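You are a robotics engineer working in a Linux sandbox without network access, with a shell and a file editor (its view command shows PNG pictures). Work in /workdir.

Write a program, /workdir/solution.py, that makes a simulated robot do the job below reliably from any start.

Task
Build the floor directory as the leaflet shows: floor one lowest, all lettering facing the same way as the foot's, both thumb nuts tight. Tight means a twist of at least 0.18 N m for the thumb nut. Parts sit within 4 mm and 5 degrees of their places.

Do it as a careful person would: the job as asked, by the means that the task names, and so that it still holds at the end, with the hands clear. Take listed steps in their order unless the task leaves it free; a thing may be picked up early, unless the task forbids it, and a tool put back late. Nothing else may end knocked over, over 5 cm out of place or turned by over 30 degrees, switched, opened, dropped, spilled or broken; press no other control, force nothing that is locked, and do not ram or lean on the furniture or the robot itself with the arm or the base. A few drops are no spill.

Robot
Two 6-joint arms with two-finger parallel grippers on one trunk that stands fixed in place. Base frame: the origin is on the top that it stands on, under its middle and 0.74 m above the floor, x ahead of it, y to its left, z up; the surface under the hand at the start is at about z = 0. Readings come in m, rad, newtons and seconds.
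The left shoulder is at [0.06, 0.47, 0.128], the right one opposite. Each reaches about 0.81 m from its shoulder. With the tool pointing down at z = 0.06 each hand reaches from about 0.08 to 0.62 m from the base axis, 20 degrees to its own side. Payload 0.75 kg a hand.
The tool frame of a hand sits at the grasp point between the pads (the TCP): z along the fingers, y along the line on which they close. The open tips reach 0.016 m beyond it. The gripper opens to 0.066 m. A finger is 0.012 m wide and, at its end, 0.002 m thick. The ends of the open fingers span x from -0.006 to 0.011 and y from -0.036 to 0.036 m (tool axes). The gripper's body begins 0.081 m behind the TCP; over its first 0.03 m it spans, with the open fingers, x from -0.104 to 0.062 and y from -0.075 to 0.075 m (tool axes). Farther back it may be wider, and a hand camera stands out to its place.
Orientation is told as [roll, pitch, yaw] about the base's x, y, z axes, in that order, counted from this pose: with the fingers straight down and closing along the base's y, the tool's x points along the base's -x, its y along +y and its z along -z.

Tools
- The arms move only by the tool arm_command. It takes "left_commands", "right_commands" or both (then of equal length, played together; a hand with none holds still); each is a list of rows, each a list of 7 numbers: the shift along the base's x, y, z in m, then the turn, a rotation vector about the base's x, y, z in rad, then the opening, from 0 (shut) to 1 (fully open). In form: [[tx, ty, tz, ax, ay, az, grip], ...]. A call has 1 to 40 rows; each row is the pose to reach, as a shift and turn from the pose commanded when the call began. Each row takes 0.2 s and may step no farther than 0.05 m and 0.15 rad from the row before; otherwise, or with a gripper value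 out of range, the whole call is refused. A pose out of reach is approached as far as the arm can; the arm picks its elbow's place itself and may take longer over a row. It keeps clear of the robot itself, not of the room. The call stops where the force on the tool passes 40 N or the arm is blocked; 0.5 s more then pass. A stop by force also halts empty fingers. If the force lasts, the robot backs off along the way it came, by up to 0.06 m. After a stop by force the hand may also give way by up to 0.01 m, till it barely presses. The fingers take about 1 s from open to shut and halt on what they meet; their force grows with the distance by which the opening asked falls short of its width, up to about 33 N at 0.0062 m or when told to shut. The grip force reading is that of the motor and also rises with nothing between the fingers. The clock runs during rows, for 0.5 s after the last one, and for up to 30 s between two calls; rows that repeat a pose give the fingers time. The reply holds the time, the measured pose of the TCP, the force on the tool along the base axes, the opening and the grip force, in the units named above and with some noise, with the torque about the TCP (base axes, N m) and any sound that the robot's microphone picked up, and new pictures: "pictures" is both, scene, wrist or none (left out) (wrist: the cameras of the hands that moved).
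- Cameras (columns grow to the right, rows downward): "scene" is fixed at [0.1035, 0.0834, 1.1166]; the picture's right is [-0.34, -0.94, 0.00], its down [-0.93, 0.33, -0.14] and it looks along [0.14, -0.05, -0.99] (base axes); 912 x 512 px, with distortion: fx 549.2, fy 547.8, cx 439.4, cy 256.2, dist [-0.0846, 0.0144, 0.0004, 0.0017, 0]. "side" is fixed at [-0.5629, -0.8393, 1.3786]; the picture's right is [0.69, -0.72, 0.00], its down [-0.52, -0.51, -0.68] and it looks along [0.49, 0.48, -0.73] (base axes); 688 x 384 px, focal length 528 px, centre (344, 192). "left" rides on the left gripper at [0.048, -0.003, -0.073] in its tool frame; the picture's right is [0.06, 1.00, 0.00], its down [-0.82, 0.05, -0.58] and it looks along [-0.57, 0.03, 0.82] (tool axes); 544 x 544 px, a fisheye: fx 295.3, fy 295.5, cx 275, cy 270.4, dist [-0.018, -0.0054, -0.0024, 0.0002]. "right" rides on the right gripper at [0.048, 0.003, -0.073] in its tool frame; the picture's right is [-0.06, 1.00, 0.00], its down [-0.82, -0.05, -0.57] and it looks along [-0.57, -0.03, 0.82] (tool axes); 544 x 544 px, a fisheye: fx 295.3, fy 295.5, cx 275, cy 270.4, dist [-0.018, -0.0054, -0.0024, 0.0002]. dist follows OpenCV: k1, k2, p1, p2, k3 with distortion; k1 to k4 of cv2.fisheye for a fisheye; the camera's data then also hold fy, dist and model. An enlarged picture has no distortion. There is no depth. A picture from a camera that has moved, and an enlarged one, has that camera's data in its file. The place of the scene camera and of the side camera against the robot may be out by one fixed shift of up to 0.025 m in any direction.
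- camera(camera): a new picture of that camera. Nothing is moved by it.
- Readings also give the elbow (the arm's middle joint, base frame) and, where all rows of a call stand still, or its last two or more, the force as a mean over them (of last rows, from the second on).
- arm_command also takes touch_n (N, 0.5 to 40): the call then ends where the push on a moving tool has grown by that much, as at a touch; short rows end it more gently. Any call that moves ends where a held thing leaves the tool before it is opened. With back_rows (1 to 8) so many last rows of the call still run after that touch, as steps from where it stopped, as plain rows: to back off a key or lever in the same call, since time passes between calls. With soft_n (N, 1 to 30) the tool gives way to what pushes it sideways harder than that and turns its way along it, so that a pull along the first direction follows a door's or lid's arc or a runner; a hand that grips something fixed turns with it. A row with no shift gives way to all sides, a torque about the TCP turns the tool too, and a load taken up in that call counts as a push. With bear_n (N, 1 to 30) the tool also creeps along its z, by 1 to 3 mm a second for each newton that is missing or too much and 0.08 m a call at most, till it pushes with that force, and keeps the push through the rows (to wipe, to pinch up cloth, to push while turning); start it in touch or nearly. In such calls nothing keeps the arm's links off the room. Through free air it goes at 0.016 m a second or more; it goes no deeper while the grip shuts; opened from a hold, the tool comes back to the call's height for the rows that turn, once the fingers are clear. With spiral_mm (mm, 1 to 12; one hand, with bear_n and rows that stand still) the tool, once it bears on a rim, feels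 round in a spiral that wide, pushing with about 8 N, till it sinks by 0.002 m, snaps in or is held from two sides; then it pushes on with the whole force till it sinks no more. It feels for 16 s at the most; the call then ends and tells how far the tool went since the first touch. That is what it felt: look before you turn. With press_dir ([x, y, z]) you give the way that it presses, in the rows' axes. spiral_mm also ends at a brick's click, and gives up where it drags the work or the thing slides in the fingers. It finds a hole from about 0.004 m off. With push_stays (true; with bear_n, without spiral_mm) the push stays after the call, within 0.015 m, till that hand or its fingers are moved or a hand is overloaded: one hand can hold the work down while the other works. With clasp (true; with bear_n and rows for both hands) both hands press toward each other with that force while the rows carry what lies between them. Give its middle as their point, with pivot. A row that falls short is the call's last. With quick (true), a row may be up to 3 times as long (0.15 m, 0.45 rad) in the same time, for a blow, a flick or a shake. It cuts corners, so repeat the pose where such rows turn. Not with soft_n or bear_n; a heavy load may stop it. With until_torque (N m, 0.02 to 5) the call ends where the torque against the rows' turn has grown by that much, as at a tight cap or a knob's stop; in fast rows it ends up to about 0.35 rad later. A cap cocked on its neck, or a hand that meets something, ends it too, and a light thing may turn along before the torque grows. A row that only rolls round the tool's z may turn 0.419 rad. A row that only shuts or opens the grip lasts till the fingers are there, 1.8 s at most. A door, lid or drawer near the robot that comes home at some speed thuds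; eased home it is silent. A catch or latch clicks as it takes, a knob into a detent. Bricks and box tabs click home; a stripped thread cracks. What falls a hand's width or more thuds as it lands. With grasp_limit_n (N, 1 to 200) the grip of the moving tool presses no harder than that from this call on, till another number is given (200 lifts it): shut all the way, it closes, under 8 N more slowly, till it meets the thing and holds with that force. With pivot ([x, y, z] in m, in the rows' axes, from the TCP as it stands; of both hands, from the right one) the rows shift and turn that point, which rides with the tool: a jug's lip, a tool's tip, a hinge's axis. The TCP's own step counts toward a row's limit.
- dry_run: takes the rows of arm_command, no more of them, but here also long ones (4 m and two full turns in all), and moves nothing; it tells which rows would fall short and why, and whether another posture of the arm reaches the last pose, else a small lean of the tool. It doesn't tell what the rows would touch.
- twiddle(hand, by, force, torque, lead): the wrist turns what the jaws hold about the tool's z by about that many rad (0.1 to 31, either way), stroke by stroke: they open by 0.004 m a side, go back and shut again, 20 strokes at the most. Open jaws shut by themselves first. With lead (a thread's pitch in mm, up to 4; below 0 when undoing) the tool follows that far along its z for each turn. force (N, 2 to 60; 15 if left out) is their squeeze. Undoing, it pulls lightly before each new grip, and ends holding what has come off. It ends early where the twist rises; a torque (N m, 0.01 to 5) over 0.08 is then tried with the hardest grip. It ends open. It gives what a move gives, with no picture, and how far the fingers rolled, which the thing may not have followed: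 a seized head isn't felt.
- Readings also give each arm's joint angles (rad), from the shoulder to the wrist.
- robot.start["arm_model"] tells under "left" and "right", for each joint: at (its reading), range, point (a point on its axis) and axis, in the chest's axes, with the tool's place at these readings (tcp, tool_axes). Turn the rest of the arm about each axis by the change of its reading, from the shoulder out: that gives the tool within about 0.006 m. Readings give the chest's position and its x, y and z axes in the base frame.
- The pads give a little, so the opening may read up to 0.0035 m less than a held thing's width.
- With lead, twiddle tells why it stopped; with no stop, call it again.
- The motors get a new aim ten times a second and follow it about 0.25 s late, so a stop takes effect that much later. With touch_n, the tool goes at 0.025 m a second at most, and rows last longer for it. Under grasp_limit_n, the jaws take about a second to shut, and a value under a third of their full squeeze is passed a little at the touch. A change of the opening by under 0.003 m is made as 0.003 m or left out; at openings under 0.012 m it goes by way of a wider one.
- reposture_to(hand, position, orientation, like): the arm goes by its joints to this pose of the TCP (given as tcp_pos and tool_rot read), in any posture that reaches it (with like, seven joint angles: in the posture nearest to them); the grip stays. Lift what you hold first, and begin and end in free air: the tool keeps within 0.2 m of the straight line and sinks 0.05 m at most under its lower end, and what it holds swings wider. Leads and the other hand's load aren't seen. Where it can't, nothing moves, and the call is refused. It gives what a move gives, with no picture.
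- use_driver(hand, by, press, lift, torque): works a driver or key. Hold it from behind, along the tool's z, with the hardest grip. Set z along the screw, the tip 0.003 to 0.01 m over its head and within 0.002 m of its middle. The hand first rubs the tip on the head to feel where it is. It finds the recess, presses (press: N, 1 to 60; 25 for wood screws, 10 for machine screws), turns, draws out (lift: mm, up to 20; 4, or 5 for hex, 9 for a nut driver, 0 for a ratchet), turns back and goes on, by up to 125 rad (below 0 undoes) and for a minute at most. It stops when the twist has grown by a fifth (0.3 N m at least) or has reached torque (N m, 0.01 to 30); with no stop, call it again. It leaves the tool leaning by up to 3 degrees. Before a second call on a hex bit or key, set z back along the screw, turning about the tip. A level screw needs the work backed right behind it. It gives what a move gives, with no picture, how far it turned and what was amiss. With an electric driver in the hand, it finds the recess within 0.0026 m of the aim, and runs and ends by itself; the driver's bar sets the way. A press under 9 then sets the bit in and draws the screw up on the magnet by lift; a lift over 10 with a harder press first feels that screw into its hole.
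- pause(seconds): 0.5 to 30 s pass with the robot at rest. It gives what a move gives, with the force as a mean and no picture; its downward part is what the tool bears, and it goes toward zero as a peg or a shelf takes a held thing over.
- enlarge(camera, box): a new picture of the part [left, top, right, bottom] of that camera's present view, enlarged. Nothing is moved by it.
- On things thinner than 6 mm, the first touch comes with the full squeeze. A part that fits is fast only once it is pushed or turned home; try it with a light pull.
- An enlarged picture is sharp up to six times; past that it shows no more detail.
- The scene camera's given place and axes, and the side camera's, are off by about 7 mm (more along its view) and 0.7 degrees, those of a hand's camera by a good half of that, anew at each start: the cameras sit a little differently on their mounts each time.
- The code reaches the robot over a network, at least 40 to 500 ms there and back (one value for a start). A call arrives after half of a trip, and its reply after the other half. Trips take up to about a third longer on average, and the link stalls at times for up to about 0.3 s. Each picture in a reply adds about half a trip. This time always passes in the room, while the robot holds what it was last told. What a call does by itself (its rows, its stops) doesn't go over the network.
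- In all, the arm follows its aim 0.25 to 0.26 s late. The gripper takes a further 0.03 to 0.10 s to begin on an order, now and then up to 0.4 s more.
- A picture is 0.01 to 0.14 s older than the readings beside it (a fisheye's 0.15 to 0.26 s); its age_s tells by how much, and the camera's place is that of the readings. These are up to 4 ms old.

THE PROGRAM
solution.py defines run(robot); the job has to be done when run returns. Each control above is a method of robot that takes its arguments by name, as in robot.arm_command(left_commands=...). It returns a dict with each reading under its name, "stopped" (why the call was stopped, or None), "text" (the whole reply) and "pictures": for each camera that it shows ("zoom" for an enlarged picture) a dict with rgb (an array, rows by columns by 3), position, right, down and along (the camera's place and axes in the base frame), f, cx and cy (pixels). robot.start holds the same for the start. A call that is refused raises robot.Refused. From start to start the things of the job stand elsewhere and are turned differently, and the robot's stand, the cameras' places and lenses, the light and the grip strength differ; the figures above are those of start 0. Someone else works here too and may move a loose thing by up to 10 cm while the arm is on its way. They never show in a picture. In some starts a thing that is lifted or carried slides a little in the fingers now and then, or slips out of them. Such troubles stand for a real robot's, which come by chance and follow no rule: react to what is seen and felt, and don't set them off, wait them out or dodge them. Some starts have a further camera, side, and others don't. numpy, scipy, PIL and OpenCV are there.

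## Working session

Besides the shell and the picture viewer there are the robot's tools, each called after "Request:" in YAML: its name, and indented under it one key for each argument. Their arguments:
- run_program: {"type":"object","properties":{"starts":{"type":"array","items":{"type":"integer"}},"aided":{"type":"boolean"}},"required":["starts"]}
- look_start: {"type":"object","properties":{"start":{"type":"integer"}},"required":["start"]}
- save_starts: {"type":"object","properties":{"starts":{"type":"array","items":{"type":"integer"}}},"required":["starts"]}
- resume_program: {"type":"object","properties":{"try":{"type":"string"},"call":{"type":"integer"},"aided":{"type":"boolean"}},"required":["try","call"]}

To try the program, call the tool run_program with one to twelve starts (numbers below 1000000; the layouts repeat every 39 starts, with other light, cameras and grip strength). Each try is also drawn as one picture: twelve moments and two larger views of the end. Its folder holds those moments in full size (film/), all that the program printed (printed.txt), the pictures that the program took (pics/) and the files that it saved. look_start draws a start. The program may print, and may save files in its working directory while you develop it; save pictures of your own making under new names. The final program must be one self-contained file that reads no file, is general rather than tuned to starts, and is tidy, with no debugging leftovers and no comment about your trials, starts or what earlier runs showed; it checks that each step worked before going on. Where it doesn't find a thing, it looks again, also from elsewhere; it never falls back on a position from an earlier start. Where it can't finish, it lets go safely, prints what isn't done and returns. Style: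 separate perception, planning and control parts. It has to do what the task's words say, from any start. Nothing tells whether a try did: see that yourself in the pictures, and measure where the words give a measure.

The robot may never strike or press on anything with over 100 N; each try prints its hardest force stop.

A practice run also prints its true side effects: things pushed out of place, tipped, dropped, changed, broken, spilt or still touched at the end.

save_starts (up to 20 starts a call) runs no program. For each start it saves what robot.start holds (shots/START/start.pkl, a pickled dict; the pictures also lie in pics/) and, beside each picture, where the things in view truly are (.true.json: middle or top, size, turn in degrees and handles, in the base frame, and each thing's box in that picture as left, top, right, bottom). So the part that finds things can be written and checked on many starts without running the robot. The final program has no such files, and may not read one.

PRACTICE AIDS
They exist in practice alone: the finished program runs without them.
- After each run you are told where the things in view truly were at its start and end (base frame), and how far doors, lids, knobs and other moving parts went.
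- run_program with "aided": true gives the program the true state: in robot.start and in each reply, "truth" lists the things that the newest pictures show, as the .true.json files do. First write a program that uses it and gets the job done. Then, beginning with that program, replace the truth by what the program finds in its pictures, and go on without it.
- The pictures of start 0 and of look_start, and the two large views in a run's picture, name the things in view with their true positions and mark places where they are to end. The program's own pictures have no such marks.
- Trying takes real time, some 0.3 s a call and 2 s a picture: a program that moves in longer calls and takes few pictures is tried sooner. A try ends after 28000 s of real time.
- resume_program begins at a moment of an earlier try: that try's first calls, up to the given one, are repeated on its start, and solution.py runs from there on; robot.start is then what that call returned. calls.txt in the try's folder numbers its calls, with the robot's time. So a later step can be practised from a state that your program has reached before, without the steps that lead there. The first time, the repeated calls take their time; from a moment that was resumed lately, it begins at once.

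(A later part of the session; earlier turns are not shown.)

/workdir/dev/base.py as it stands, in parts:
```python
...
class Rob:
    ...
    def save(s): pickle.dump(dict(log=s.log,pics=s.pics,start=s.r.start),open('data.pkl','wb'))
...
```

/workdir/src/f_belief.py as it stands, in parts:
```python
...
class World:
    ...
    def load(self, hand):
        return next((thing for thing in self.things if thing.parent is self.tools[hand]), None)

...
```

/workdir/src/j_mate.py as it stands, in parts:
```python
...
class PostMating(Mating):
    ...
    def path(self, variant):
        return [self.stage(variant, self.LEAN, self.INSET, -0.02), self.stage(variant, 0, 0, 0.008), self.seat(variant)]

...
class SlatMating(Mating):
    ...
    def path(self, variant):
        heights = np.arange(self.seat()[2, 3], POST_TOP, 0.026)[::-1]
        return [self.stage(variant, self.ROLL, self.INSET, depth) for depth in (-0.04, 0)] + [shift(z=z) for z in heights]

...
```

Request:
run_program:
  starts: [4025,4026,4027,4028,4029,4030,4031,4032,4033,4034,4035,4036]

```text
start 4025: the program ran to its end; ended at 1333 s after 802 calls; force stops 0; side effects: none; picture: runs/041_start4025/film.png
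truly, at the start (base frame, m): grooved post middle [0.221, -0.238, 0.123], turned 173.0 degrees; grooved post middle [0.212, -0.308, 0.123], turned -97.0 degrees; top rail middle [0.448, -0.284, 0.01], turned 26.0 degrees; floor slat middle [0.346, 0.362, 0.019], turned -97.0 degrees; floor slat middle [0.257, 0.373, 0.019], turned -97.0 degrees; floor slat middle [0.406, 0.355, 0.019], turned -97.0 degrees; floor slat middle [0.287, 0.37, 0.019], turned -97.0 degrees; floor slat middle [0.227, 0.377, 0.019], turned -97.0 degrees; floor slat middle [0.376, 0.358, 0.019], turned -97.0 degrees; floor slat middle [0.317, 0.366, 0.019], turned -97.0 degrees; welcome plate middle [0.436, 0.351, 0.029], turned -97.0 degrees; thumb nut middle [0.17, -0.084, 0.009], turned 83.0 degrees; thumb nut middle [0.425, 0.005, 0.009], turned -144.0 degrees; post holder middle [0.216, -0.273, 0.015], turned -97.0 degrees; slat holder middle [0.331, 0.364, 0.007], turned -97.0 degrees
truly, at the end (base frame, m): grooved post middle [0.329, -0.078, 0.125], turned 89.0 degrees; grooved post middle [0.329, 0.138, 0.125], turned -91.0 degrees; top rail middle [0.329, 0.031, 0.23], turned 90.0 degrees; floor slat middle [0.33, 0.029, 0.049], turned -90.0 degrees; floor slat middle [0.33, 0.029, 0.075], turned -90.0 degrees; floor slat middle [0.33, 0.03, 0.101], turned -90.0 degrees; floor slat middle [0.329, 0.03, 0.127], turned -90.0 degrees; floor slat middle [0.329, 0.03, 0.153], turned -90.0 degrees; floor slat middle [0.328, 0.03, 0.179], turned -90.0 degrees; floor slat middle [0.328, 0.03, 0.205], turned -90.0 degrees; welcome plate middle [0.328, 0.03, 0.252], turned -90.0 degrees; thumb nut middle [0.328, 0.138, 0.239], turned -35.0 degrees; thumb nut middle [0.328, -0.079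, 0.239], turned 121.0 degrees; slat holder middle [0.329, 0.364, 0.007], turned -97.0 degrees; post holder middle [0.216, -0.273, 0.015], turned -97.0 degrees
The floor directory is built, and both thumb nuts are tight.

start 4026: the program ran to its end; ended at 1746 s after 911 calls; force stops 0; side effects: none; picture: runs/041_start4026/film.png
truly, at the start (base frame, m): grooved post middle [0.124, -0.235, 0.123], turned -172.0 degrees; grooved post middle [0.133, -0.304, 0.123], turned -82.0 degrees; top rail middle [0.318, -0.346, 0.01], turned -66.0 degrees; floor slat middle [0.32, 0.311, 0.019], turned -109.0 degrees; floor slat middle [0.235, 0.34, 0.019], turned -109.0 degrees; floor slat middle [0.377, 0.291, 0.019], turned -109.0 degrees; floor slat middle [0.263, 0.33, 0.019], turned -109.0 degrees; floor slat middle [0.207, 0.349, 0.019], turned -109.0 degrees; floor slat middle [0.349, 0.301, 0.019], turned -109.0 degrees; floor slat middle [0.292, 0.32, 0.019], turned -109.0 degrees; welcome plate middle [0.405, 0.281, 0.029], turned -109.0 degrees; thumb nut middle [0.455, 0.012, 0.009], turned 47.0 degrees; thumb nut middle [0.214, -0.225, 0.009], turned -122.0 degrees; sign foot middle [0.33, -0.02, 0.018], turned -90.0 degrees; slat holder middle [0.306, 0.315, 0.007], turned -109.0 degrees; leaflet middle [0.617, -0.037, 0.133], turned -85.0 degrees
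truly, at the end (base frame, m): grooved post middle [0.33, -0.128, 0.125], turned 89.0 degrees; grooved post middle [0.33, 0.088, 0.125], turned -90.0 degrees; top rail middle [0.33, -0.02, 0.229], turned 90.0 degrees; floor slat middle [0.33, -0.019, 0.049], turned -90.0 degrees; floor slat middle [0.33, -0.02, 0.075], turned -90.0 degrees; floor slat middle [0.33, -0.02, 0.101], turned -90.0 degrees; floor slat middle [0.33, -0.02, 0.127], turned -90.0 degrees; floor slat middle [0.33, -0.02, 0.153], turned -90.0 degrees; floor slat middle [0.33, -0.02, 0.179], turned -90.0 degrees; floor slat middle [0.33, -0.02, 0.205], turned -90.0 degrees; welcome plate middle [0.33, -0.02, 0.252], turned -89.0 degrees; thumb nut middle [0.33, 0.088, 0.238], turned 52.0 degrees; thumb nut middle [0.33, -0.128, 0.238], turned -148.0 degrees; slat holder middle [0.301, 0.317, 0.007], turned -109.0 degrees
Trying the step 'purple' again: out of the left arm's reach.
The floor directory is built, and both thumb nuts are tight.

start 4027: the program ran to its end; ended at 1433 s after 802 calls; force stops 0; side effects: none; picture: runs/041_start4027/film.png
truly, at the start (base frame, m): grooved post middle [0.285, -0.299, 0.123], turned -175.0 degrees; grooved post middle [0.291, -0.368, 0.123], turned -85.0 degrees; top rail middle [0.431, -0.147, 0.01], turned 93.0 degrees; floor slat middle [0.333, 0.32, 0.019], turned -103.0 degrees; floor slat middle [0.246, 0.34, 0.019], turned -103.0 degrees; floor slat middle [0.392, 0.306, 0.019], turned -103.0 degrees; floor slat middle [0.275, 0.333, 0.019], turned -103.0 degrees; floor slat middle [0.216, 0.347, 0.019], turned -103.0 degrees; floor slat middle [0.363, 0.313, 0.019], turned -103.0 degrees; floor slat middle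 [0.304, 0.327, 0.019], turned -103.0 degrees; welcome plate middle [0.421, 0.3, 0.029], turned -103.0 degrees; thumb nut middle [0.146, -0.027, 0.009], turned 176.0 degrees; thumb nut middle [0.15, -0.278, 0.009], turned 106.0 degrees; sign foot middle [0.28, -0.02, 0.018], turned -90.0 degrees; slat holder middle [0.319, 0.323, 0.007], turned -103.0 degrees; leaflet middle [0.584, 0.08, 0.133], turned -92.0 degrees
truly, at the end (base frame, m): grooved post middle [0.28, -0.128, 0.125], turned 89.0 degrees; grooved post middle [0.28, 0.089, 0.125], turned -91.0 degrees; top rail middle [0.279, -0.02, 0.23], turned 90.0 degrees; floor slat middle [0.28, -0.019, 0.049], turned -90.0 degrees; floor slat middle [0.28, -0.02, 0.075], turned -90.0 degrees; floor slat middle [0.28, -0.019, 0.101], turned -90.0 degrees; floor slat middle [0.28, -0.02, 0.127], turned -90.0 degrees; floor slat middle [0.28, -0.019, 0.153], turned -90.0 degrees; floor slat middle [0.28, -0.019, 0.179], turned -90.0 degrees; floor slat middle [0.28, -0.019, 0.205], turned -90.0 degrees; welcome plate middle [0.279, -0.019, 0.252], turned -90.0 degrees; thumb nut middle [0.28, -0.128, 0.238], turned 57.0 degrees; thumb nut middle [0.28, 0.089, 0.239], turned -86.0 degrees; post holder middle [0.288, -0.334, 0.015], turned -85.0 degrees; slat holder middle [0.316, 0.324, 0.007], turned -103.0 degrees
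The floor directory is built, and both thumb nuts are tight.

start 4028: the program ran to its end; ended at 1449 s after 843 calls; force stops 0; side effects: none; picture: runs/041_start4028/film.png
truly, at the start (base frame, m): grooved post middle [0.226, -0.148, 0.123], turned -143.0 degrees; grooved post middle [0.268, -0.204, 0.123], turned -53.0 degrees; top rail middle [0.415, -0.036, 0.01], turned -90.0 degrees; floor slat middle [0.335, 0.364, 0.019], turned -80.0 degrees; floor slat middle [0.247, 0.349, 0.019], turned -80.0 degrees; floor slat middle [0.395, 0.374, 0.019], turned -80.0 degrees; floor slat middle [0.276, 0.354, 0.019], turned -80.0 degrees; floor slat middle [0.217, 0.344, 0.019], turned -80.0 degrees; floor slat middle [0.365, 0.369, 0.019], turned -80.0 degrees; floor slat middle [0.306, 0.359, 0.019], turned -80.0 degrees; welcome plate middle [0.424, 0.379, 0.029], turned -80.0 degrees; thumb nut middle [0.379, 0.147, 0.009], turned -14.0 degrees; thumb nut middle [0.192, -0.356, 0.009], turned 144.0 degrees; sign foot middle [0.28, 0.08, 0.018], turned -90.0 degrees; post holder middle [0.247, -0.176, 0.015], turned -53.0 degrees; slat holder middle [0.321, 0.362, 0.007], turned -80.0 degrees
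truly, at the end (base frame, m): grooved post middle [0.28, -0.028, 0.125], turned 89.0 degrees; grooved post middle [0.28, 0.188, 0.125], turned -91.0 degrees; top rail middle [0.28, 0.081, 0.23], turned -90.0 degrees; floor slat middle [0.28, 0.08, 0.049], turned -90.0 degrees; floor slat middle [0.28, 0.079, 0.075], turned -90.0 degrees; floor slat middle [0.28, 0.08, 0.101], turned -90.0 degrees; floor slat middle [0.28, 0.08, 0.127], turned -90.0 degrees; floor slat middle [0.28, 0.08, 0.153], turned -90.0 degrees; floor slat middle [0.28, 0.08, 0.179], turned -90.0 degrees; floor slat middle [0.28, 0.08, 0.205], turned -90.0 degrees; welcome plate middle [0.28, 0.082, 0.252], turned -90.0 degrees; thumb nut middle [0.279, 0.188, 0.238], turned 164.0 degrees; thumb nut middle [0.279, -0.028, 0.238], turned 28.0 degrees; slat holder middle [0.319, 0.361, 0.007], turned -80.0 degrees
Trying the step 'first post' again: stopped in row 6 (right hand): the held thing left the tool; the commanded pose is now the measured one.
The floor directory is built, and both thumb nuts are tight.

start 4029: the program ran to its end; ended at 1296 s after 823 calls; force stops 0; side effects: none; picture: runs/041_start4029/film.png
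truly, at the start (base frame, m): grooved post middle [0.224, -0.255, 0.123], turned 171.0 degrees; grooved post middle [0.213, -0.324, 0.123], turned -99.0 degrees; top rail middle [0.418, -0.317, 0.01], turned -74.0 degrees; floor slat middle [0.31, 0.317, 0.019], turned -105.0 degrees; floor slat middle [0.223, 0.34, 0.019], turned -105.0 degrees; floor slat middle [0.368, 0.302, 0.019], turned -105.0 degrees; floor slat middle [0.252, 0.332, 0.019], turned -105.0 degrees; floor slat middle [0.194, 0.347, 0.019], turned -105.0 degrees; floor slat middle [0.339, 0.309, 0.019], turned -105.0 degrees; floor slat middle [0.281, 0.324, 0.019], turned -105.0 degrees; welcome plate middle [0.397, 0.294, 0.029], turned -105.0 degrees; thumb nut middle [0.436, -0.142, 0.009], turned 140.0 degrees; thumb nut middle [0.175, -0.148, 0.009], turned -32.0 degrees; slat holder middle [0.295, 0.321, 0.007], turned -105.0 degrees; post holder middle [0.218, -0.29, 0.015], turned -99.0 degrees; sign foot middle [0.28, 0.03, 0.018], turned -90.0 degrees
truly, at the end (base frame, m): grooved post middle [0.28, -0.078, 0.125], turned 90.0 degrees; grooved post middle [0.28, 0.138, 0.125], turned -91.0 degrees; top rail middle [0.279, 0.031, 0.229], turned 90.0 degrees; floor slat middle [0.28, 0.029, 0.049], turned -90.0 degrees; floor slat middle [0.28, 0.03, 0.075], turned -90.0 degrees; floor slat middle [0.28, 0.029, 0.101], turned -90.0 degrees; floor slat middle [0.28, 0.029, 0.127], turned -90.0 degrees; floor slat middle [0.28, 0.03, 0.153], turned -90.0 degrees; floor slat middle [0.28, 0.03, 0.179], turned -90.0 degrees; floor slat middle [0.28, 0.03, 0.205], turned -90.0 degrees; welcome plate middle [0.279, 0.032, 0.252], turned -90.0 degrees; thumb nut middle [0.28, -0.078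, 0.238], turned -44.0 degrees; thumb nut middle [0.28, 0.138, 0.238], turned -118.0 degrees; slat holder middle [0.293, 0.322, 0.007], turned -105.0 degrees; post holder middle [0.218, -0.29, 0.015], turned -100.0 degrees
The floor directory is built, and both thumb nuts are tight.

start 4030: the program ran to its end; ended at 1244 s after 801 calls; force stops 0; side effects: none; picture: runs/041_start4030/film.png
truly, at the start (base frame, m): grooved post middle [0.198, -0.193, 0.123], turned -179.0 degrees; grooved post middle [0.199, -0.263, 0.123], turned -89.0 degrees; top rail middle [0.258, -0.399, 0.01], turned -23.0 degrees; floor slat middle [0.327, 0.373, 0.019], turned -120.0 degrees; floor slat middle [0.249, 0.418, 0.019], turned -120.0 degrees; floor slat middle [0.379, 0.343, 0.019], turned -120.0 degrees; floor slat middle [0.275, 0.403, 0.019], turned -120.0 degrees; floor slat middle [0.223, 0.433, 0.019], turned -120.0 degrees; floor slat middle [0.353, 0.358, 0.019], turned -120.0 degrees; floor slat middle [0.301, 0.388, 0.019], turned -120.0 degrees; welcome plate middle [0.405, 0.328, 0.029], turned -120.0 degrees; thumb nut middle [0.461, 0.028, 0.009], turned 76.0 degrees; thumb nut middle [0.451, -0.24, 0.009], turned -25.0 degrees; slat holder middle [0.314, 0.38, 0.007], turned -120.0 degrees; post holder middle [0.199, -0.228, 0.015], turned -89.0 degrees; sign foot middle [0.33, 0.03, 0.018], turned -90.0 degrees
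truly, at the end (base frame, m): grooved post middle [0.33, -0.078, 0.125], turned 89.0 degrees; grooved post middle [0.33, 0.138, 0.125], turned -91.0 degrees; top rail middle [0.33, 0.03, 0.23], turned -89.0 degrees; floor slat middle [0.33, 0.029, 0.049], turned -90.0 degrees; floor slat middle [0.33, 0.03, 0.075], turned -90.0 degrees; floor slat middle [0.33, 0.03, 0.101], turned -90.0 degrees; floor slat middle [0.33, 0.03, 0.127], turned -90.0 degrees; floor slat middle [0.33, 0.03, 0.153], turned -90.0 degrees; floor slat middle [0.33, 0.031, 0.179], turned -90.0 degrees; floor slat middle [0.33, 0.03, 0.205], turned -90.0 degrees; welcome plate middle [0.33, 0.03, 0.252], turned -89.0 degrees; thumb nut middle [0.33, 0.138, 0.238], turned 134.0 degrees; thumb nut middle [0.33, -0.077, 0.238], turned 117.0 degrees; slat holder middle [0.314, 0.381, 0.007], turned -120.0 degrees
The floor directory is built, and both thumb nuts are tight.

start 4031: the program ran to its end; ended at 1504 s after 889 calls; force stops 0; side effects: none; picture: runs/041_start4031/film.png
truly, at the start (base frame, m): grooved post middle [0.192, -0.185, 0.123], turned 144.0 degrees; grooved post middle [0.151, -0.242, 0.123], turned -126.0 degrees; top rail middle [0.431, -0.25, 0.01], turned -113.0 degrees; floor slat middle [0.321, 0.327, 0.019], turned -100.0 degrees; floor slat middle [0.232, 0.342, 0.019], turned -100.0 degrees; floor slat middle [0.38, 0.317, 0.019], turned -100.0 degrees; floor slat middle [0.261, 0.337, 0.019], turned -100.0 degrees; floor slat middle [0.202, 0.347, 0.019], turned -100.0 degrees; floor slat middle [0.35, 0.322, 0.019], turned -100.0 degrees; floor slat middle [0.291, 0.332, 0.019], turned -100.0 degrees; welcome plate middle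 [0.409, 0.311, 0.029], turned -100.0 degrees; thumb nut middle [0.425, 0.055, 0.009], turned -102.0 degrees; thumb nut middle [0.275, -0.2, 0.009], turned 2.0 degrees; sign foot middle [0.33, 0.03, 0.018], turned -90.0 degrees; slat holder middle [0.306, 0.329, 0.007], turned -100.0 degrees; post holder middle [0.171, -0.214, 0.015], turned -126.0 degrees
truly, at the end (base frame, m): grooved post middle [0.33, -0.078, 0.125], turned 89.0 degrees; grooved post middle [0.33, 0.138, 0.125], turned -91.0 degrees; top rail middle [0.33, 0.031, 0.23], turned 90.0 degrees; floor slat middle [0.33, 0.029, 0.049], turned -90.0 degrees; floor slat middle [0.33, 0.031, 0.075], turned -90.0 degrees; floor slat middle [0.33, 0.03, 0.101], turned -90.0 degrees; floor slat middle [0.33, 0.03, 0.127], turned -90.0 degrees; floor slat middle [0.33, 0.031, 0.153], turned -90.0 degrees; floor slat middle [0.33, 0.031, 0.179], turned -90.0 degrees; floor slat middle [0.33, 0.029, 0.205], turned -90.0 degrees; welcome plate middle [0.33, 0.03, 0.252], turned -90.0 degrees; thumb nut middle [0.33, 0.138, 0.238], turned 19.0 degrees; thumb nut middle [0.33, -0.078, 0.238], turned 124.0 degrees; slat holder middle [0.305, 0.33, 0.007], turned -100.0 degrees
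Trying the step 'red' again: the red is not where it should be.
The floor directory is built, and both thumb nuts are tight.

start 4032: the program ran to its end; ended at 2148 s after 1085 calls; force stops 0; side effects: none; picture: runs/041_start4032/film.png
truly, at the start (base frame, m): grooved post middle [0.32, -0.312, 0.123], turned 150.0 degrees; grooved post middle [0.285, -0.373, 0.123], turned -120.0 degrees; top rail middle [0.429, -0.44, 0.01], turned 81.0 degrees; floor slat middle [0.206, 0.263, 0.019], turned -71.0 degrees; floor slat middle [0.121, 0.235, 0.019], turned -71.0 degrees; floor slat middle [0.263, 0.283, 0.019], turned -71.0 degrees; floor slat middle [0.149, 0.244, 0.019], turned -71.0 degrees; floor slat middle [0.092, 0.225, 0.019], turned -71.0 degrees; floor slat middle [0.234, 0.273, 0.019], turned -71.0 degrees; floor slat middle [0.177, 0.254, 0.019], turned -71.0 degrees; welcome plate middle [0.291, 0.292, 0.029], turned -71.0 degrees; thumb nut middle [0.148, -0.16, 0.009], turned 81.0 degrees; thumb nut middle [0.139, -0.272, 0.009], turned -64.0 degrees; sign foot middle [0.33, -0.07, 0.018], turned -90.0 degrees; leaflet middle [0.513, -0.047, 0.133], turned -93.0 degrees; slat holder middle [0.192, 0.259, 0.007], turned -71.0 degrees
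truly, at the end (base frame, m): grooved post middle [0.33, -0.178, 0.125], turned 89.0 degrees; grooved post middle [0.33, 0.038, 0.125], turned -91.0 degrees; top rail middle [0.329, -0.07, 0.229], turned -90.0 degrees; floor slat middle [0.33, -0.07, 0.049], turned -90.0 degrees; floor slat middle [0.33, -0.07, 0.075], turned -90.0 degrees; floor slat middle [0.33, -0.07, 0.101], turned -90.0 degrees; floor slat middle [0.33, -0.07, 0.127], turned -90.0 degrees; floor slat middle [0.33, -0.07, 0.153], turned -90.0 degrees; floor slat middle [0.33, -0.07, 0.179], turned -90.0 degrees; floor slat middle [0.33, -0.07, 0.205], turned -90.0 degrees; welcome plate middle [0.33, -0.071, 0.252], turned -90.0 degrees; thumb nut middle [0.33, -0.178, 0.238], turned 19.0 degrees; thumb nut middle [0.33, 0.038, 0.238], turned -21.0 degrees; post holder middle [0.302, -0.343, 0.015], turned -120.0 degrees
Trying the step 'orange' again: the orange does not go into its place.
Trying the step 'first nut' again: the first nut is not where it should be.
The floor directory is built, and both thumb nuts are tight.

start 4033: the program ran to its end; ended at 1456 s after 873 calls; force stops 0; side effects: none; picture: runs/041_start4033/film.png
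truly, at the start (base frame, m): grooved post middle [0.326, -0.336, 0.123], turned -162.0 degrees; grooved post middle [0.347, -0.402, 0.123], turned -72.0 degrees; top rail middle [0.446, -0.242, 0.01], turned -81.0 degrees; floor slat middle [0.371, 0.275, 0.019], turned -73.0 degrees; floor slat middle [0.285, 0.248, 0.019], turned -73.0 degrees; floor slat middle [0.428, 0.293, 0.019], turned -73.0 degrees; floor slat middle [0.314, 0.257, 0.019], turned -73.0 degrees; floor slat middle [0.256, 0.24, 0.019], turned -73.0 degrees; floor slat middle [0.399, 0.284, 0.019], turned -73.0 degrees; floor slat middle [0.342, 0.266, 0.019], turned -73.0 degrees; welcome plate middle [0.457, 0.302, 0.029], turned -73.0 degrees; thumb nut middle [0.474, -0.027, 0.009], turned -93.0 degrees; thumb nut middle [0.245, -0.275, 0.009], turned 69.0 degrees; sign foot middle [0.33, -0.07, 0.018], turned -90.0 degrees; slat holder middle [0.357, 0.271, 0.007], turned -73.0 degrees; leaflet middle [0.638, -0.053, 0.133], turned -96.0 degrees
truly, at the end (base frame, m): grooved post middle [0.33, -0.178, 0.125], turned 90.0 degrees; grooved post middle [0.33, 0.038, 0.125], turned -92.0 degrees; top rail middle [0.33, -0.07, 0.229], turned -90.0 degrees; floor slat middle [0.33, -0.07, 0.049], turned -90.0 degrees; floor slat middle [0.33, -0.07, 0.075], turned -90.0 degrees; floor slat middle [0.33, -0.069, 0.101], turned -90.0 degrees; floor slat middle [0.33, -0.07, 0.127], turned -90.0 degrees; floor slat middle [0.33, -0.07, 0.153], turned -90.0 degrees; floor slat middle [0.33, -0.069, 0.179], turned -90.0 degrees; floor slat middle [0.33, -0.069, 0.205], turned -90.0 degrees; welcome plate middle [0.33, -0.07, 0.252], turned -90.0 degrees; thumb nut middle [0.33, -0.178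, 0.238], turned 129.0 degrees; thumb nut middle [0.33, 0.038, 0.238], turned -162.0 degrees; post holder middle [0.337, -0.369, 0.015], turned -72.0 degrees; slat holder middle [0.358, 0.271, 0.007], turned -73.0 degrees
The floor directory is built, and both thumb nuts are tight.

start 4034: the program ran to its end; ended at 1558 s after 798 calls; force stops 0; side effects: none; picture: runs/041_start4034/film.png
truly, at the start (base frame, m): grooved post middle [0.256, -0.194, 0.123], turned -158.0 degrees; grooved post middle [0.282, -0.259, 0.123], turned -68.0 degrees; top rail middle [0.035, -0.238, 0.01], turned -73.0 degrees; floor slat middle [0.339, 0.341, 0.019], turned -89.0 degrees; floor slat middle [0.249, 0.34, 0.019], turned -89.0 degrees; floor slat middle [0.399, 0.342, 0.019], turned -89.0 degrees; floor slat middle [0.279, 0.341, 0.019], turned -89.0 degrees; floor slat middle [0.219, 0.34, 0.019], turned -89.0 degrees; floor slat middle [0.369, 0.342, 0.019], turned -89.0 degrees; floor slat middle [0.309, 0.341, 0.019], turned -89.0 degrees; welcome plate middle [0.429, 0.342, 0.029], turned -89.0 degrees; thumb nut middle [0.169, 0.008, 0.009], turned -111.0 degrees; thumb nut middle [0.096, 0.023, 0.009], turned 63.0 degrees; post holder middle [0.269, -0.227, 0.015], turned -68.0 degrees; slat holder middle [0.324, 0.341, 0.007], turned -89.0 degrees; sign foot middle [0.28, 0.08, 0.018], turned -90.0 degrees
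truly, at the end (base frame, m): grooved post middle [0.28, -0.029, 0.125], turned 89.0 degrees; grooved post middle [0.28, 0.188, 0.125], turned -91.0 degrees; top rail middle [0.28, 0.08, 0.23], turned 91.0 degrees; floor slat middle [0.28, 0.079, 0.049], turned -90.0 degrees; floor slat middle [0.28, 0.079, 0.075], turned -90.0 degrees; floor slat middle [0.28, 0.079, 0.101], turned -90.0 degrees; floor slat middle [0.279, 0.079, 0.127], turned -90.0 degrees; floor slat middle [0.279, 0.08, 0.153], turned -90.0 degrees; floor slat middle [0.279, 0.08, 0.179], turned -90.0 degrees; floor slat middle [0.279, 0.08, 0.205], turned -90.0 degrees; welcome plate middle [0.279, 0.079, 0.252], turned -90.0 degrees; thumb nut middle [0.28, 0.188, 0.238], turned 13.0 degrees; thumb nut middle [0.28, -0.029, 0.238], turned -65.0 degrees; slat holder middle [0.32, 0.341, 0.007], turned -89.0 degrees
The floor directory is built, and both thumb nuts are tight.

start 4035: the program ran to its end; ended at 1552 s after 930 calls; force stops 0; side effects: none; picture: runs/041_start4035/film.png
truly, at the start (base frame, m): grooved post middle [0.166, -0.259, 0.123], turned -149.0 degrees; grooved post middle [0.202, -0.318, 0.123], turned -59.0 degrees; top rail middle [0.463, -0.496, 0.01], turned 177.0 degrees; floor slat middle [0.352, 0.29, 0.019], turned -78.0 degrees; floor slat middle [0.264, 0.272, 0.019], turned -78.0 degrees; floor slat middle [0.411, 0.302, 0.019], turned -78.0 degrees; floor slat middle [0.293, 0.278, 0.019], turned -78.0 degrees; floor slat middle [0.234, 0.266, 0.019], turned -78.0 degrees; floor slat middle [0.381, 0.296, 0.019], turned -78.0 degrees; floor slat middle [0.323, 0.284, 0.019], turned -78.0 degrees; welcome plate middle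 [0.44, 0.308, 0.029], turned -78.0 degrees; thumb nut middle [0.153, -0.016, 0.009], turned -166.0 degrees; thumb nut middle [0.076, -0.28, 0.009], turned -174.0 degrees; sign foot middle [0.33, -0.07, 0.018], turned -90.0 degrees; leaflet middle [0.555, -0.161, 0.133], turned -106.0 degrees; slat holder middle [0.337, 0.287, 0.007], turned -78.0 degrees
truly, at the end (base frame, m): grooved post middle [0.33, -0.179, 0.125], turned 90.0 degrees; grooved post middle [0.33, 0.038, 0.125], turned -91.0 degrees; top rail middle [0.33, -0.071, 0.23], turned 90.0 degrees; floor slat middle [0.33, -0.07, 0.049], turned -90.0 degrees; floor slat middle [0.33, -0.07, 0.075], turned -90.0 degrees; floor slat middle [0.33, -0.07, 0.101], turned -90.0 degrees; floor slat middle [0.33, -0.07, 0.127], turned -90.0 degrees; floor slat middle [0.33, -0.07, 0.153], turned -90.0 degrees; floor slat middle [0.331, -0.07, 0.179], turned -90.0 degrees; floor slat middle [0.331, -0.07, 0.205], turned -90.0 degrees; welcome plate middle [0.33, -0.07, 0.252], turned -90.0 degrees; thumb nut middle [0.331, -0.179, 0.239], turned 109.0 degrees; thumb nut middle [0.331, 0.038, 0.238], turned -144.0 degrees; slat holder middle [0.334, 0.286, 0.007], turned -78.0 degrees; post holder middle [0.184, -0.289, 0.015], turned -59.0 degrees
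Trying the step 'second nut' again: the second nut is not where it should be.
The floor directory is built, and both thumb nuts are tight.

start 4036: the program ran to its end; ended at 1556 s after 901 calls; force stops 0; side effects: none; picture: runs/041_start4036/film.png
truly, at the start (base frame, m): grooved post middle [0.275, -0.307, 0.123], turned -173.0 degrees; grooved post middle [0.283, -0.376, 0.123], turned -83.0 degrees; top rail middle [0.388, -0.482, 0.01], turned 15.0 degrees; floor slat middle [0.212, 0.238, 0.019], turned -122.0 degrees; floor slat middle [0.136, 0.287, 0.019], turned -122.0 degrees; floor slat middle [0.263, 0.206, 0.019], turned -122.0 degrees; floor slat middle [0.161, 0.271, 0.019], turned -122.0 degrees; floor slat middle [0.111, 0.303, 0.019], turned -122.0 degrees; floor slat middle [0.237, 0.222, 0.019], turned -122.0 degrees; floor slat middle [0.187, 0.254, 0.019], turned -122.0 degrees; welcome plate middle [0.288, 0.19, 0.029], turned -122.0 degrees; thumb nut middle [0.095, -0.187, 0.009], turned 65.0 degrees; thumb nut middle [0.163, -0.128, 0.009], turned -61.0 degrees; sign foot middle [0.33, -0.07, 0.018], turned -90.0 degrees; slat holder middle [0.199, 0.246, 0.007], turned -122.0 degrees; leaflet middle [0.603, -0.022, 0.133], turned -87.0 degrees
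truly, at the end (base frame, m): grooved post middle [0.33, -0.178, 0.125], turned 90.0 degrees; grooved post middle [0.33, 0.039, 0.125], turned -91.0 degrees; top rail middle [0.329, -0.07, 0.23], turned -90.0 degrees; floor slat middle [0.33, -0.07, 0.049], turned -90.0 degrees; floor slat middle [0.33, -0.07, 0.075], turned -90.0 degrees; floor slat middle [0.33, -0.07, 0.101], turned -90.0 degrees; floor slat middle [0.33, -0.07, 0.127], turned -90.0 degrees; floor slat middle [0.33, -0.07, 0.153], turned -90.0 degrees; floor slat middle [0.33, -0.07, 0.179], turned -90.0 degrees; floor slat middle [0.33, -0.07, 0.205], turned -90.0 degrees; welcome plate middle [0.33, -0.069, 0.252], turned -90.0 degrees; thumb nut middle [0.33, 0.039, 0.239], turned 121.0 degrees; thumb nut middle [0.33, -0.179, 0.238], turned -111.0 degrees; post holder middle [0.279, -0.342, 0.015], turned -83.0 degrees
The floor directory is built, and both thumb nuts are tight.
```

```bash
cd /workdir && ls runs/041_start4025 runs/041_start4025/film | head -40; ls runs/041_start4025/pics | tail -8; python3 -c "
from PIL import Image
print(Image.open('runs/041_start4025/film.png').size)"; ls -d runs/039* | head -20
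```

```text
runs/041_start4025:
calls.txt
film
film.png
pics
printed.txt
solution.py

runs/041_start4025/film:
00_0s.png
01_54s.png
02_104s.png
03_159s.png
04_251s.png
05_381s.png
06_521s.png
07_662s.png
08_805s.png
09_972s.png
10_1125s.png
11_1333s.png
841_left.json
841_left.png
844_right.json
844_right.png
848_left.json
848_left.png
851_right.json
851_right.png
(1280, 1000)
runs/039_start4013
runs/039_start4014
runs/039_start4015
runs/039_start4016
runs/039_start4017
runs/039_start4018
runs/039_start4019
runs/039_start4020
runs/039_start4021
runs/039_start4022
runs/039_start4023
runs/039_start4024
```

View /workdir/runs/041_start4032/film.png

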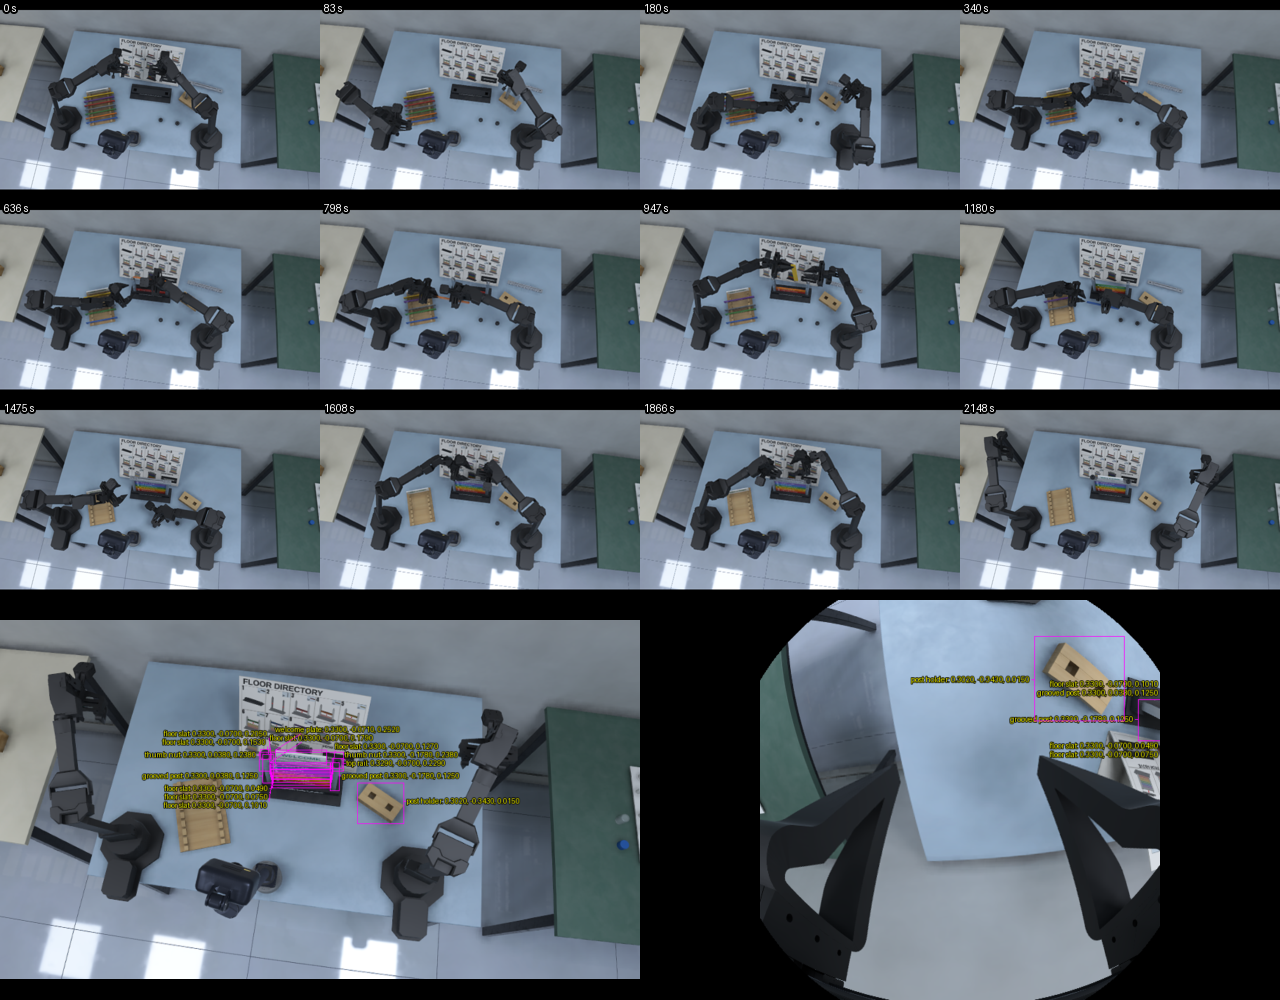

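```bash
cd /workdir && cat > dev/endmont.py <<'EOF'
import sys, glob, json, os
import numpy as np
from PIL import Image, ImageDraw
out = sys.argv[1]
tiles = []
for d in sys.argv[2:]:
    best = None
    files = sorted(glob.glob(d + '/pics/*.json'), key=lambda p: int(os.path.basename(p).split('_')[0]))
    for f in files[-14:]:
        if 'left' not in f and 'right' not in f: continue
        c = json.load(open(f))
        a = np.array(c['along']); p = np.array(c['position'])
        score = a[0] + 0.02 * int(os.path.basename(f).split('_')[0]) / 10
        if best is None or score > best[0]: best = (score, f)
    im = Image.open(best[1][:-5] + '.png').convert('RGB').resize((400, 400))
    ImageDraw.Draw(im).text((4, 4), d[-4:] + ' ' + os.path.basename(best[1]), fill=(255, 255, 0))
    tiles.append(im)
W = 4
m = Image.new('RGB', (400 * W, 400 * ((len(tiles) + W - 1) // W)))
for i, t in enumerate(tiles): m.paste(t, (400 * (i % W), 400 * (i // W)))
m.save(out)
EOF
python3 dev/endmont.py v/end041.png runs/041_start40* && python3 dev/endmont.py v/end039.png runs/039_start40*; tail -3 runs/041_start4025/calls.txt | cut -c1-200; grep -c . runs/041_start4025/calls.txt; grep -n "twiddle" runs/041_start4025/calls.txt | cut -c1-260 | tail -6
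```

```text
800 1327.2 s arm_command
801 1327.4 s camera
802 1332.8 s arm_command
802
```

View /workdir/v/end041.png

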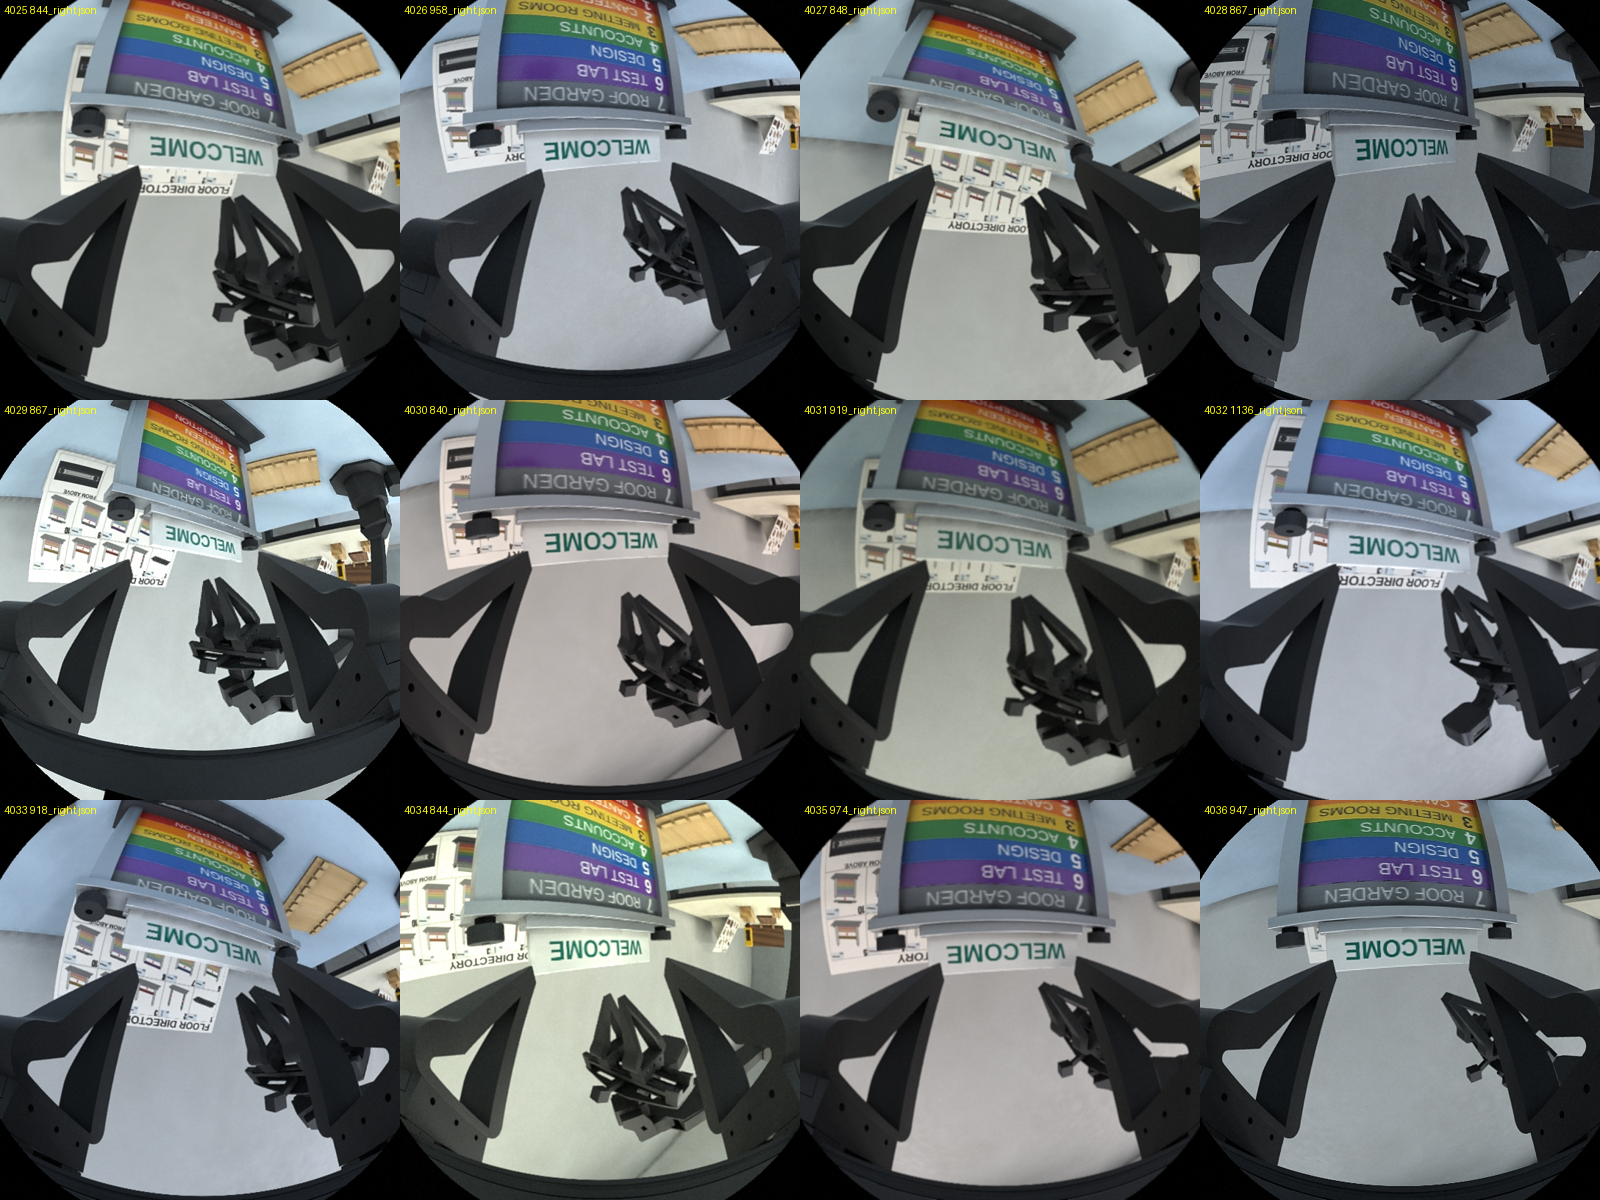

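View /workdir/v/end039.png

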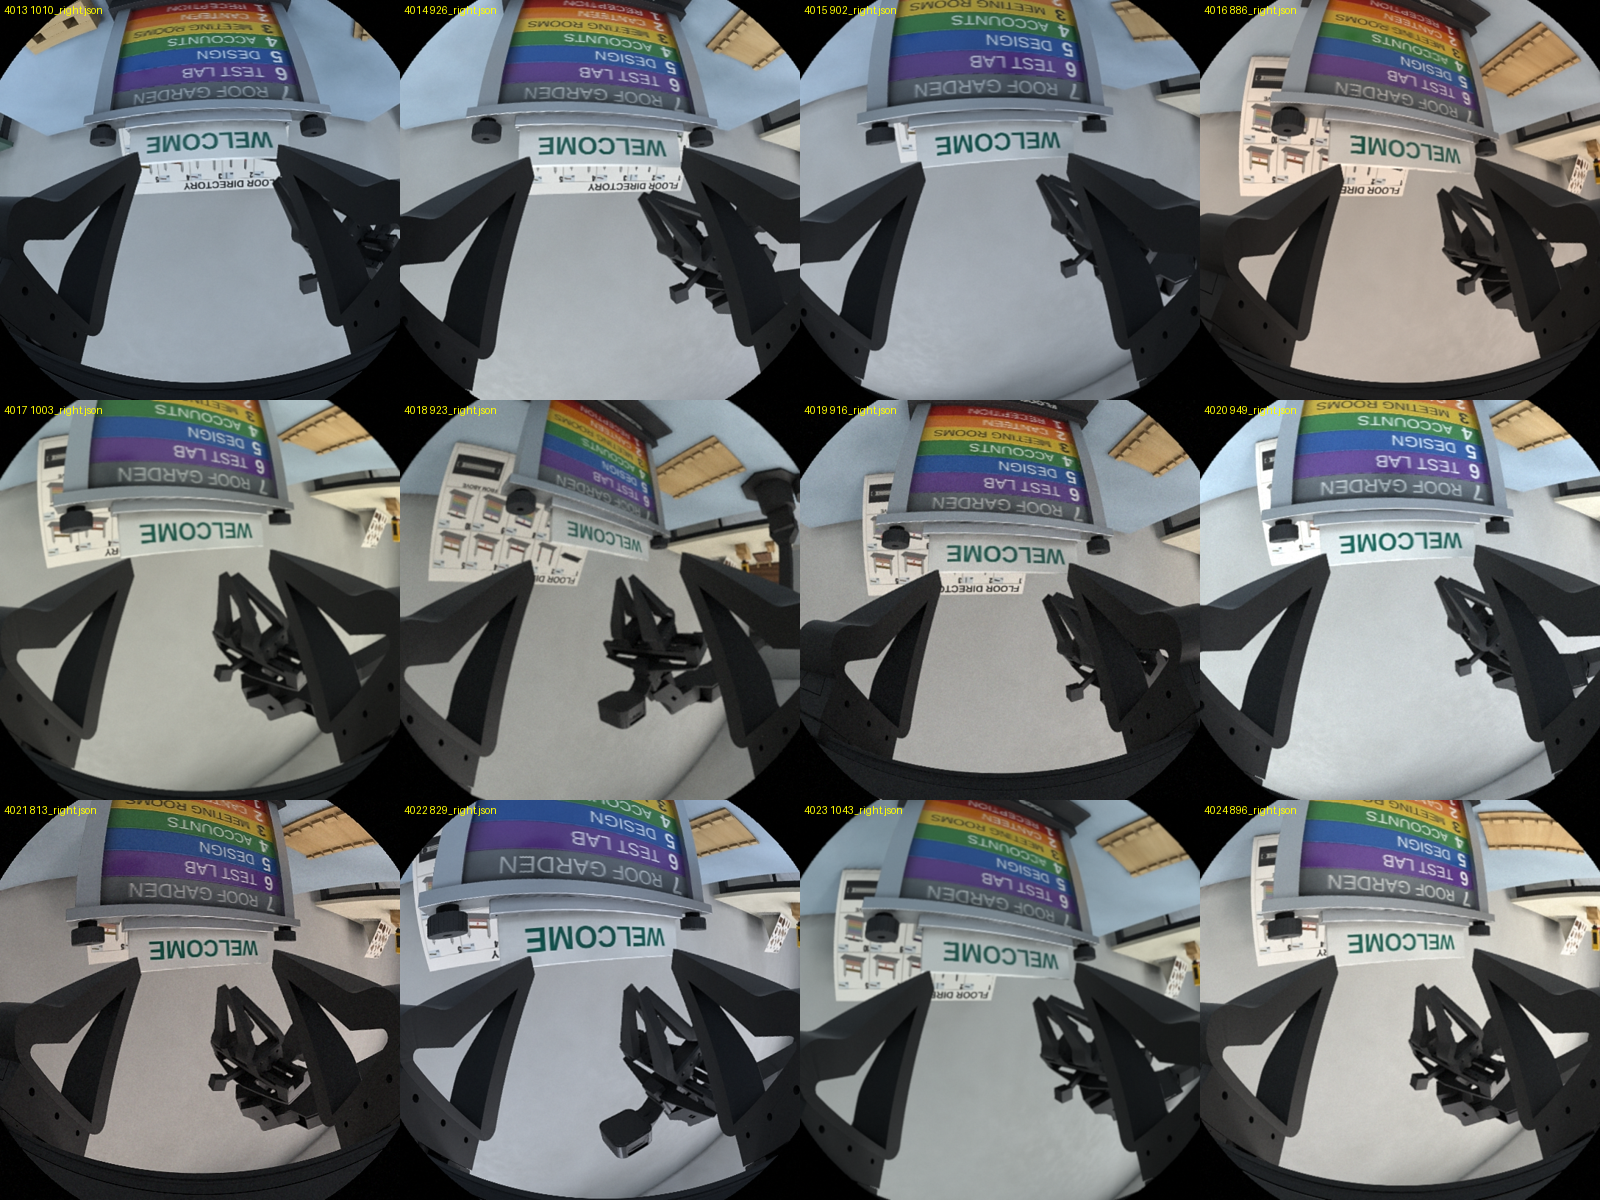

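```bash
cd /workdir && for d in runs/038_start40* runs/039_start40* runs/041_start40*; do grep -v "is built" $d/printed.txt | sed "s/^/${d: -4} /" | cut -c1-150; done; echo; grep -h -v "s arm_command$\|s camera$" runs/041_start40*/calls.txt | awk '{$1="";$2="";print}' | cut -c1-100 | sort | uniq -c | sort -rn | head
```

```text
4002 Trying the step 'rail' again: stopped in row 7 (right hand): the held thing left the tool; the commanded pose is now the measured one.
4003 Trying the step 'rail' again: the rail is not where it should be.
4005 Trying the step 'plate' again: stopped in row 6 (left hand): the held thing left the tool; the commanded pose is now the measured one.
4006 Trying the step 'second nut' again: the second nut is not where it should be.
4007 Trying the step 'first post' again: stopped in row 7 (right hand): the held thing left the tool; the commanded pose is now the measured one.
4009 Trying the step 'second nut' again: the second nut is not where it should be.
4010 Trying the step 'second nut' again: the second nut is not where it should be.
4013 Trying the step 'rail' again: the rail is not where it should be.
4014 Trying the step 'second nut' again: the second nut is not where it should be.
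4015 Trying the step 'second nut' again: the second nut is not where it should be.
4017 Trying the step 'purple' again: the purple does not go into its place.
4018 Trying the step 'first post' again: stopped in row 7 (right hand): the held thing left the tool; the commanded pose is now the measured one.
4018 Trying the step 'red' again: out of the left arm's reach.
4019 Trying the step 'rail' again: the rail is not where it should be.
4021 Trying the step 'rail' again: the rail is not where it should be.
4022 Trying the step 'second nut' again: the second nut is not where it should be.
4023 Trying the step 'second nut' again: the second nut is not where it should be.
4024 Trying the step 'first nut' again: the first nut is not where it should be.
4026 Trying the step 'purple' again: out of the left arm's reach.
4028 Trying the step 'first post' again: stopped in row 6 (right hand): the held thing left the tool; the commanded pose is now the measured one.
4031 Trying the step 'red' again: the red is not where it should be.
4032 Trying the step 'orange' again: the orange does not go into its place.
4032 Trying the step 'first nut' again: the first nut is not where it should be.
4035 Trying the step 'second nut' again: the second nut is not where it should be.

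    700   s enlarge
     74   s reposture_to
     12   s pause
```

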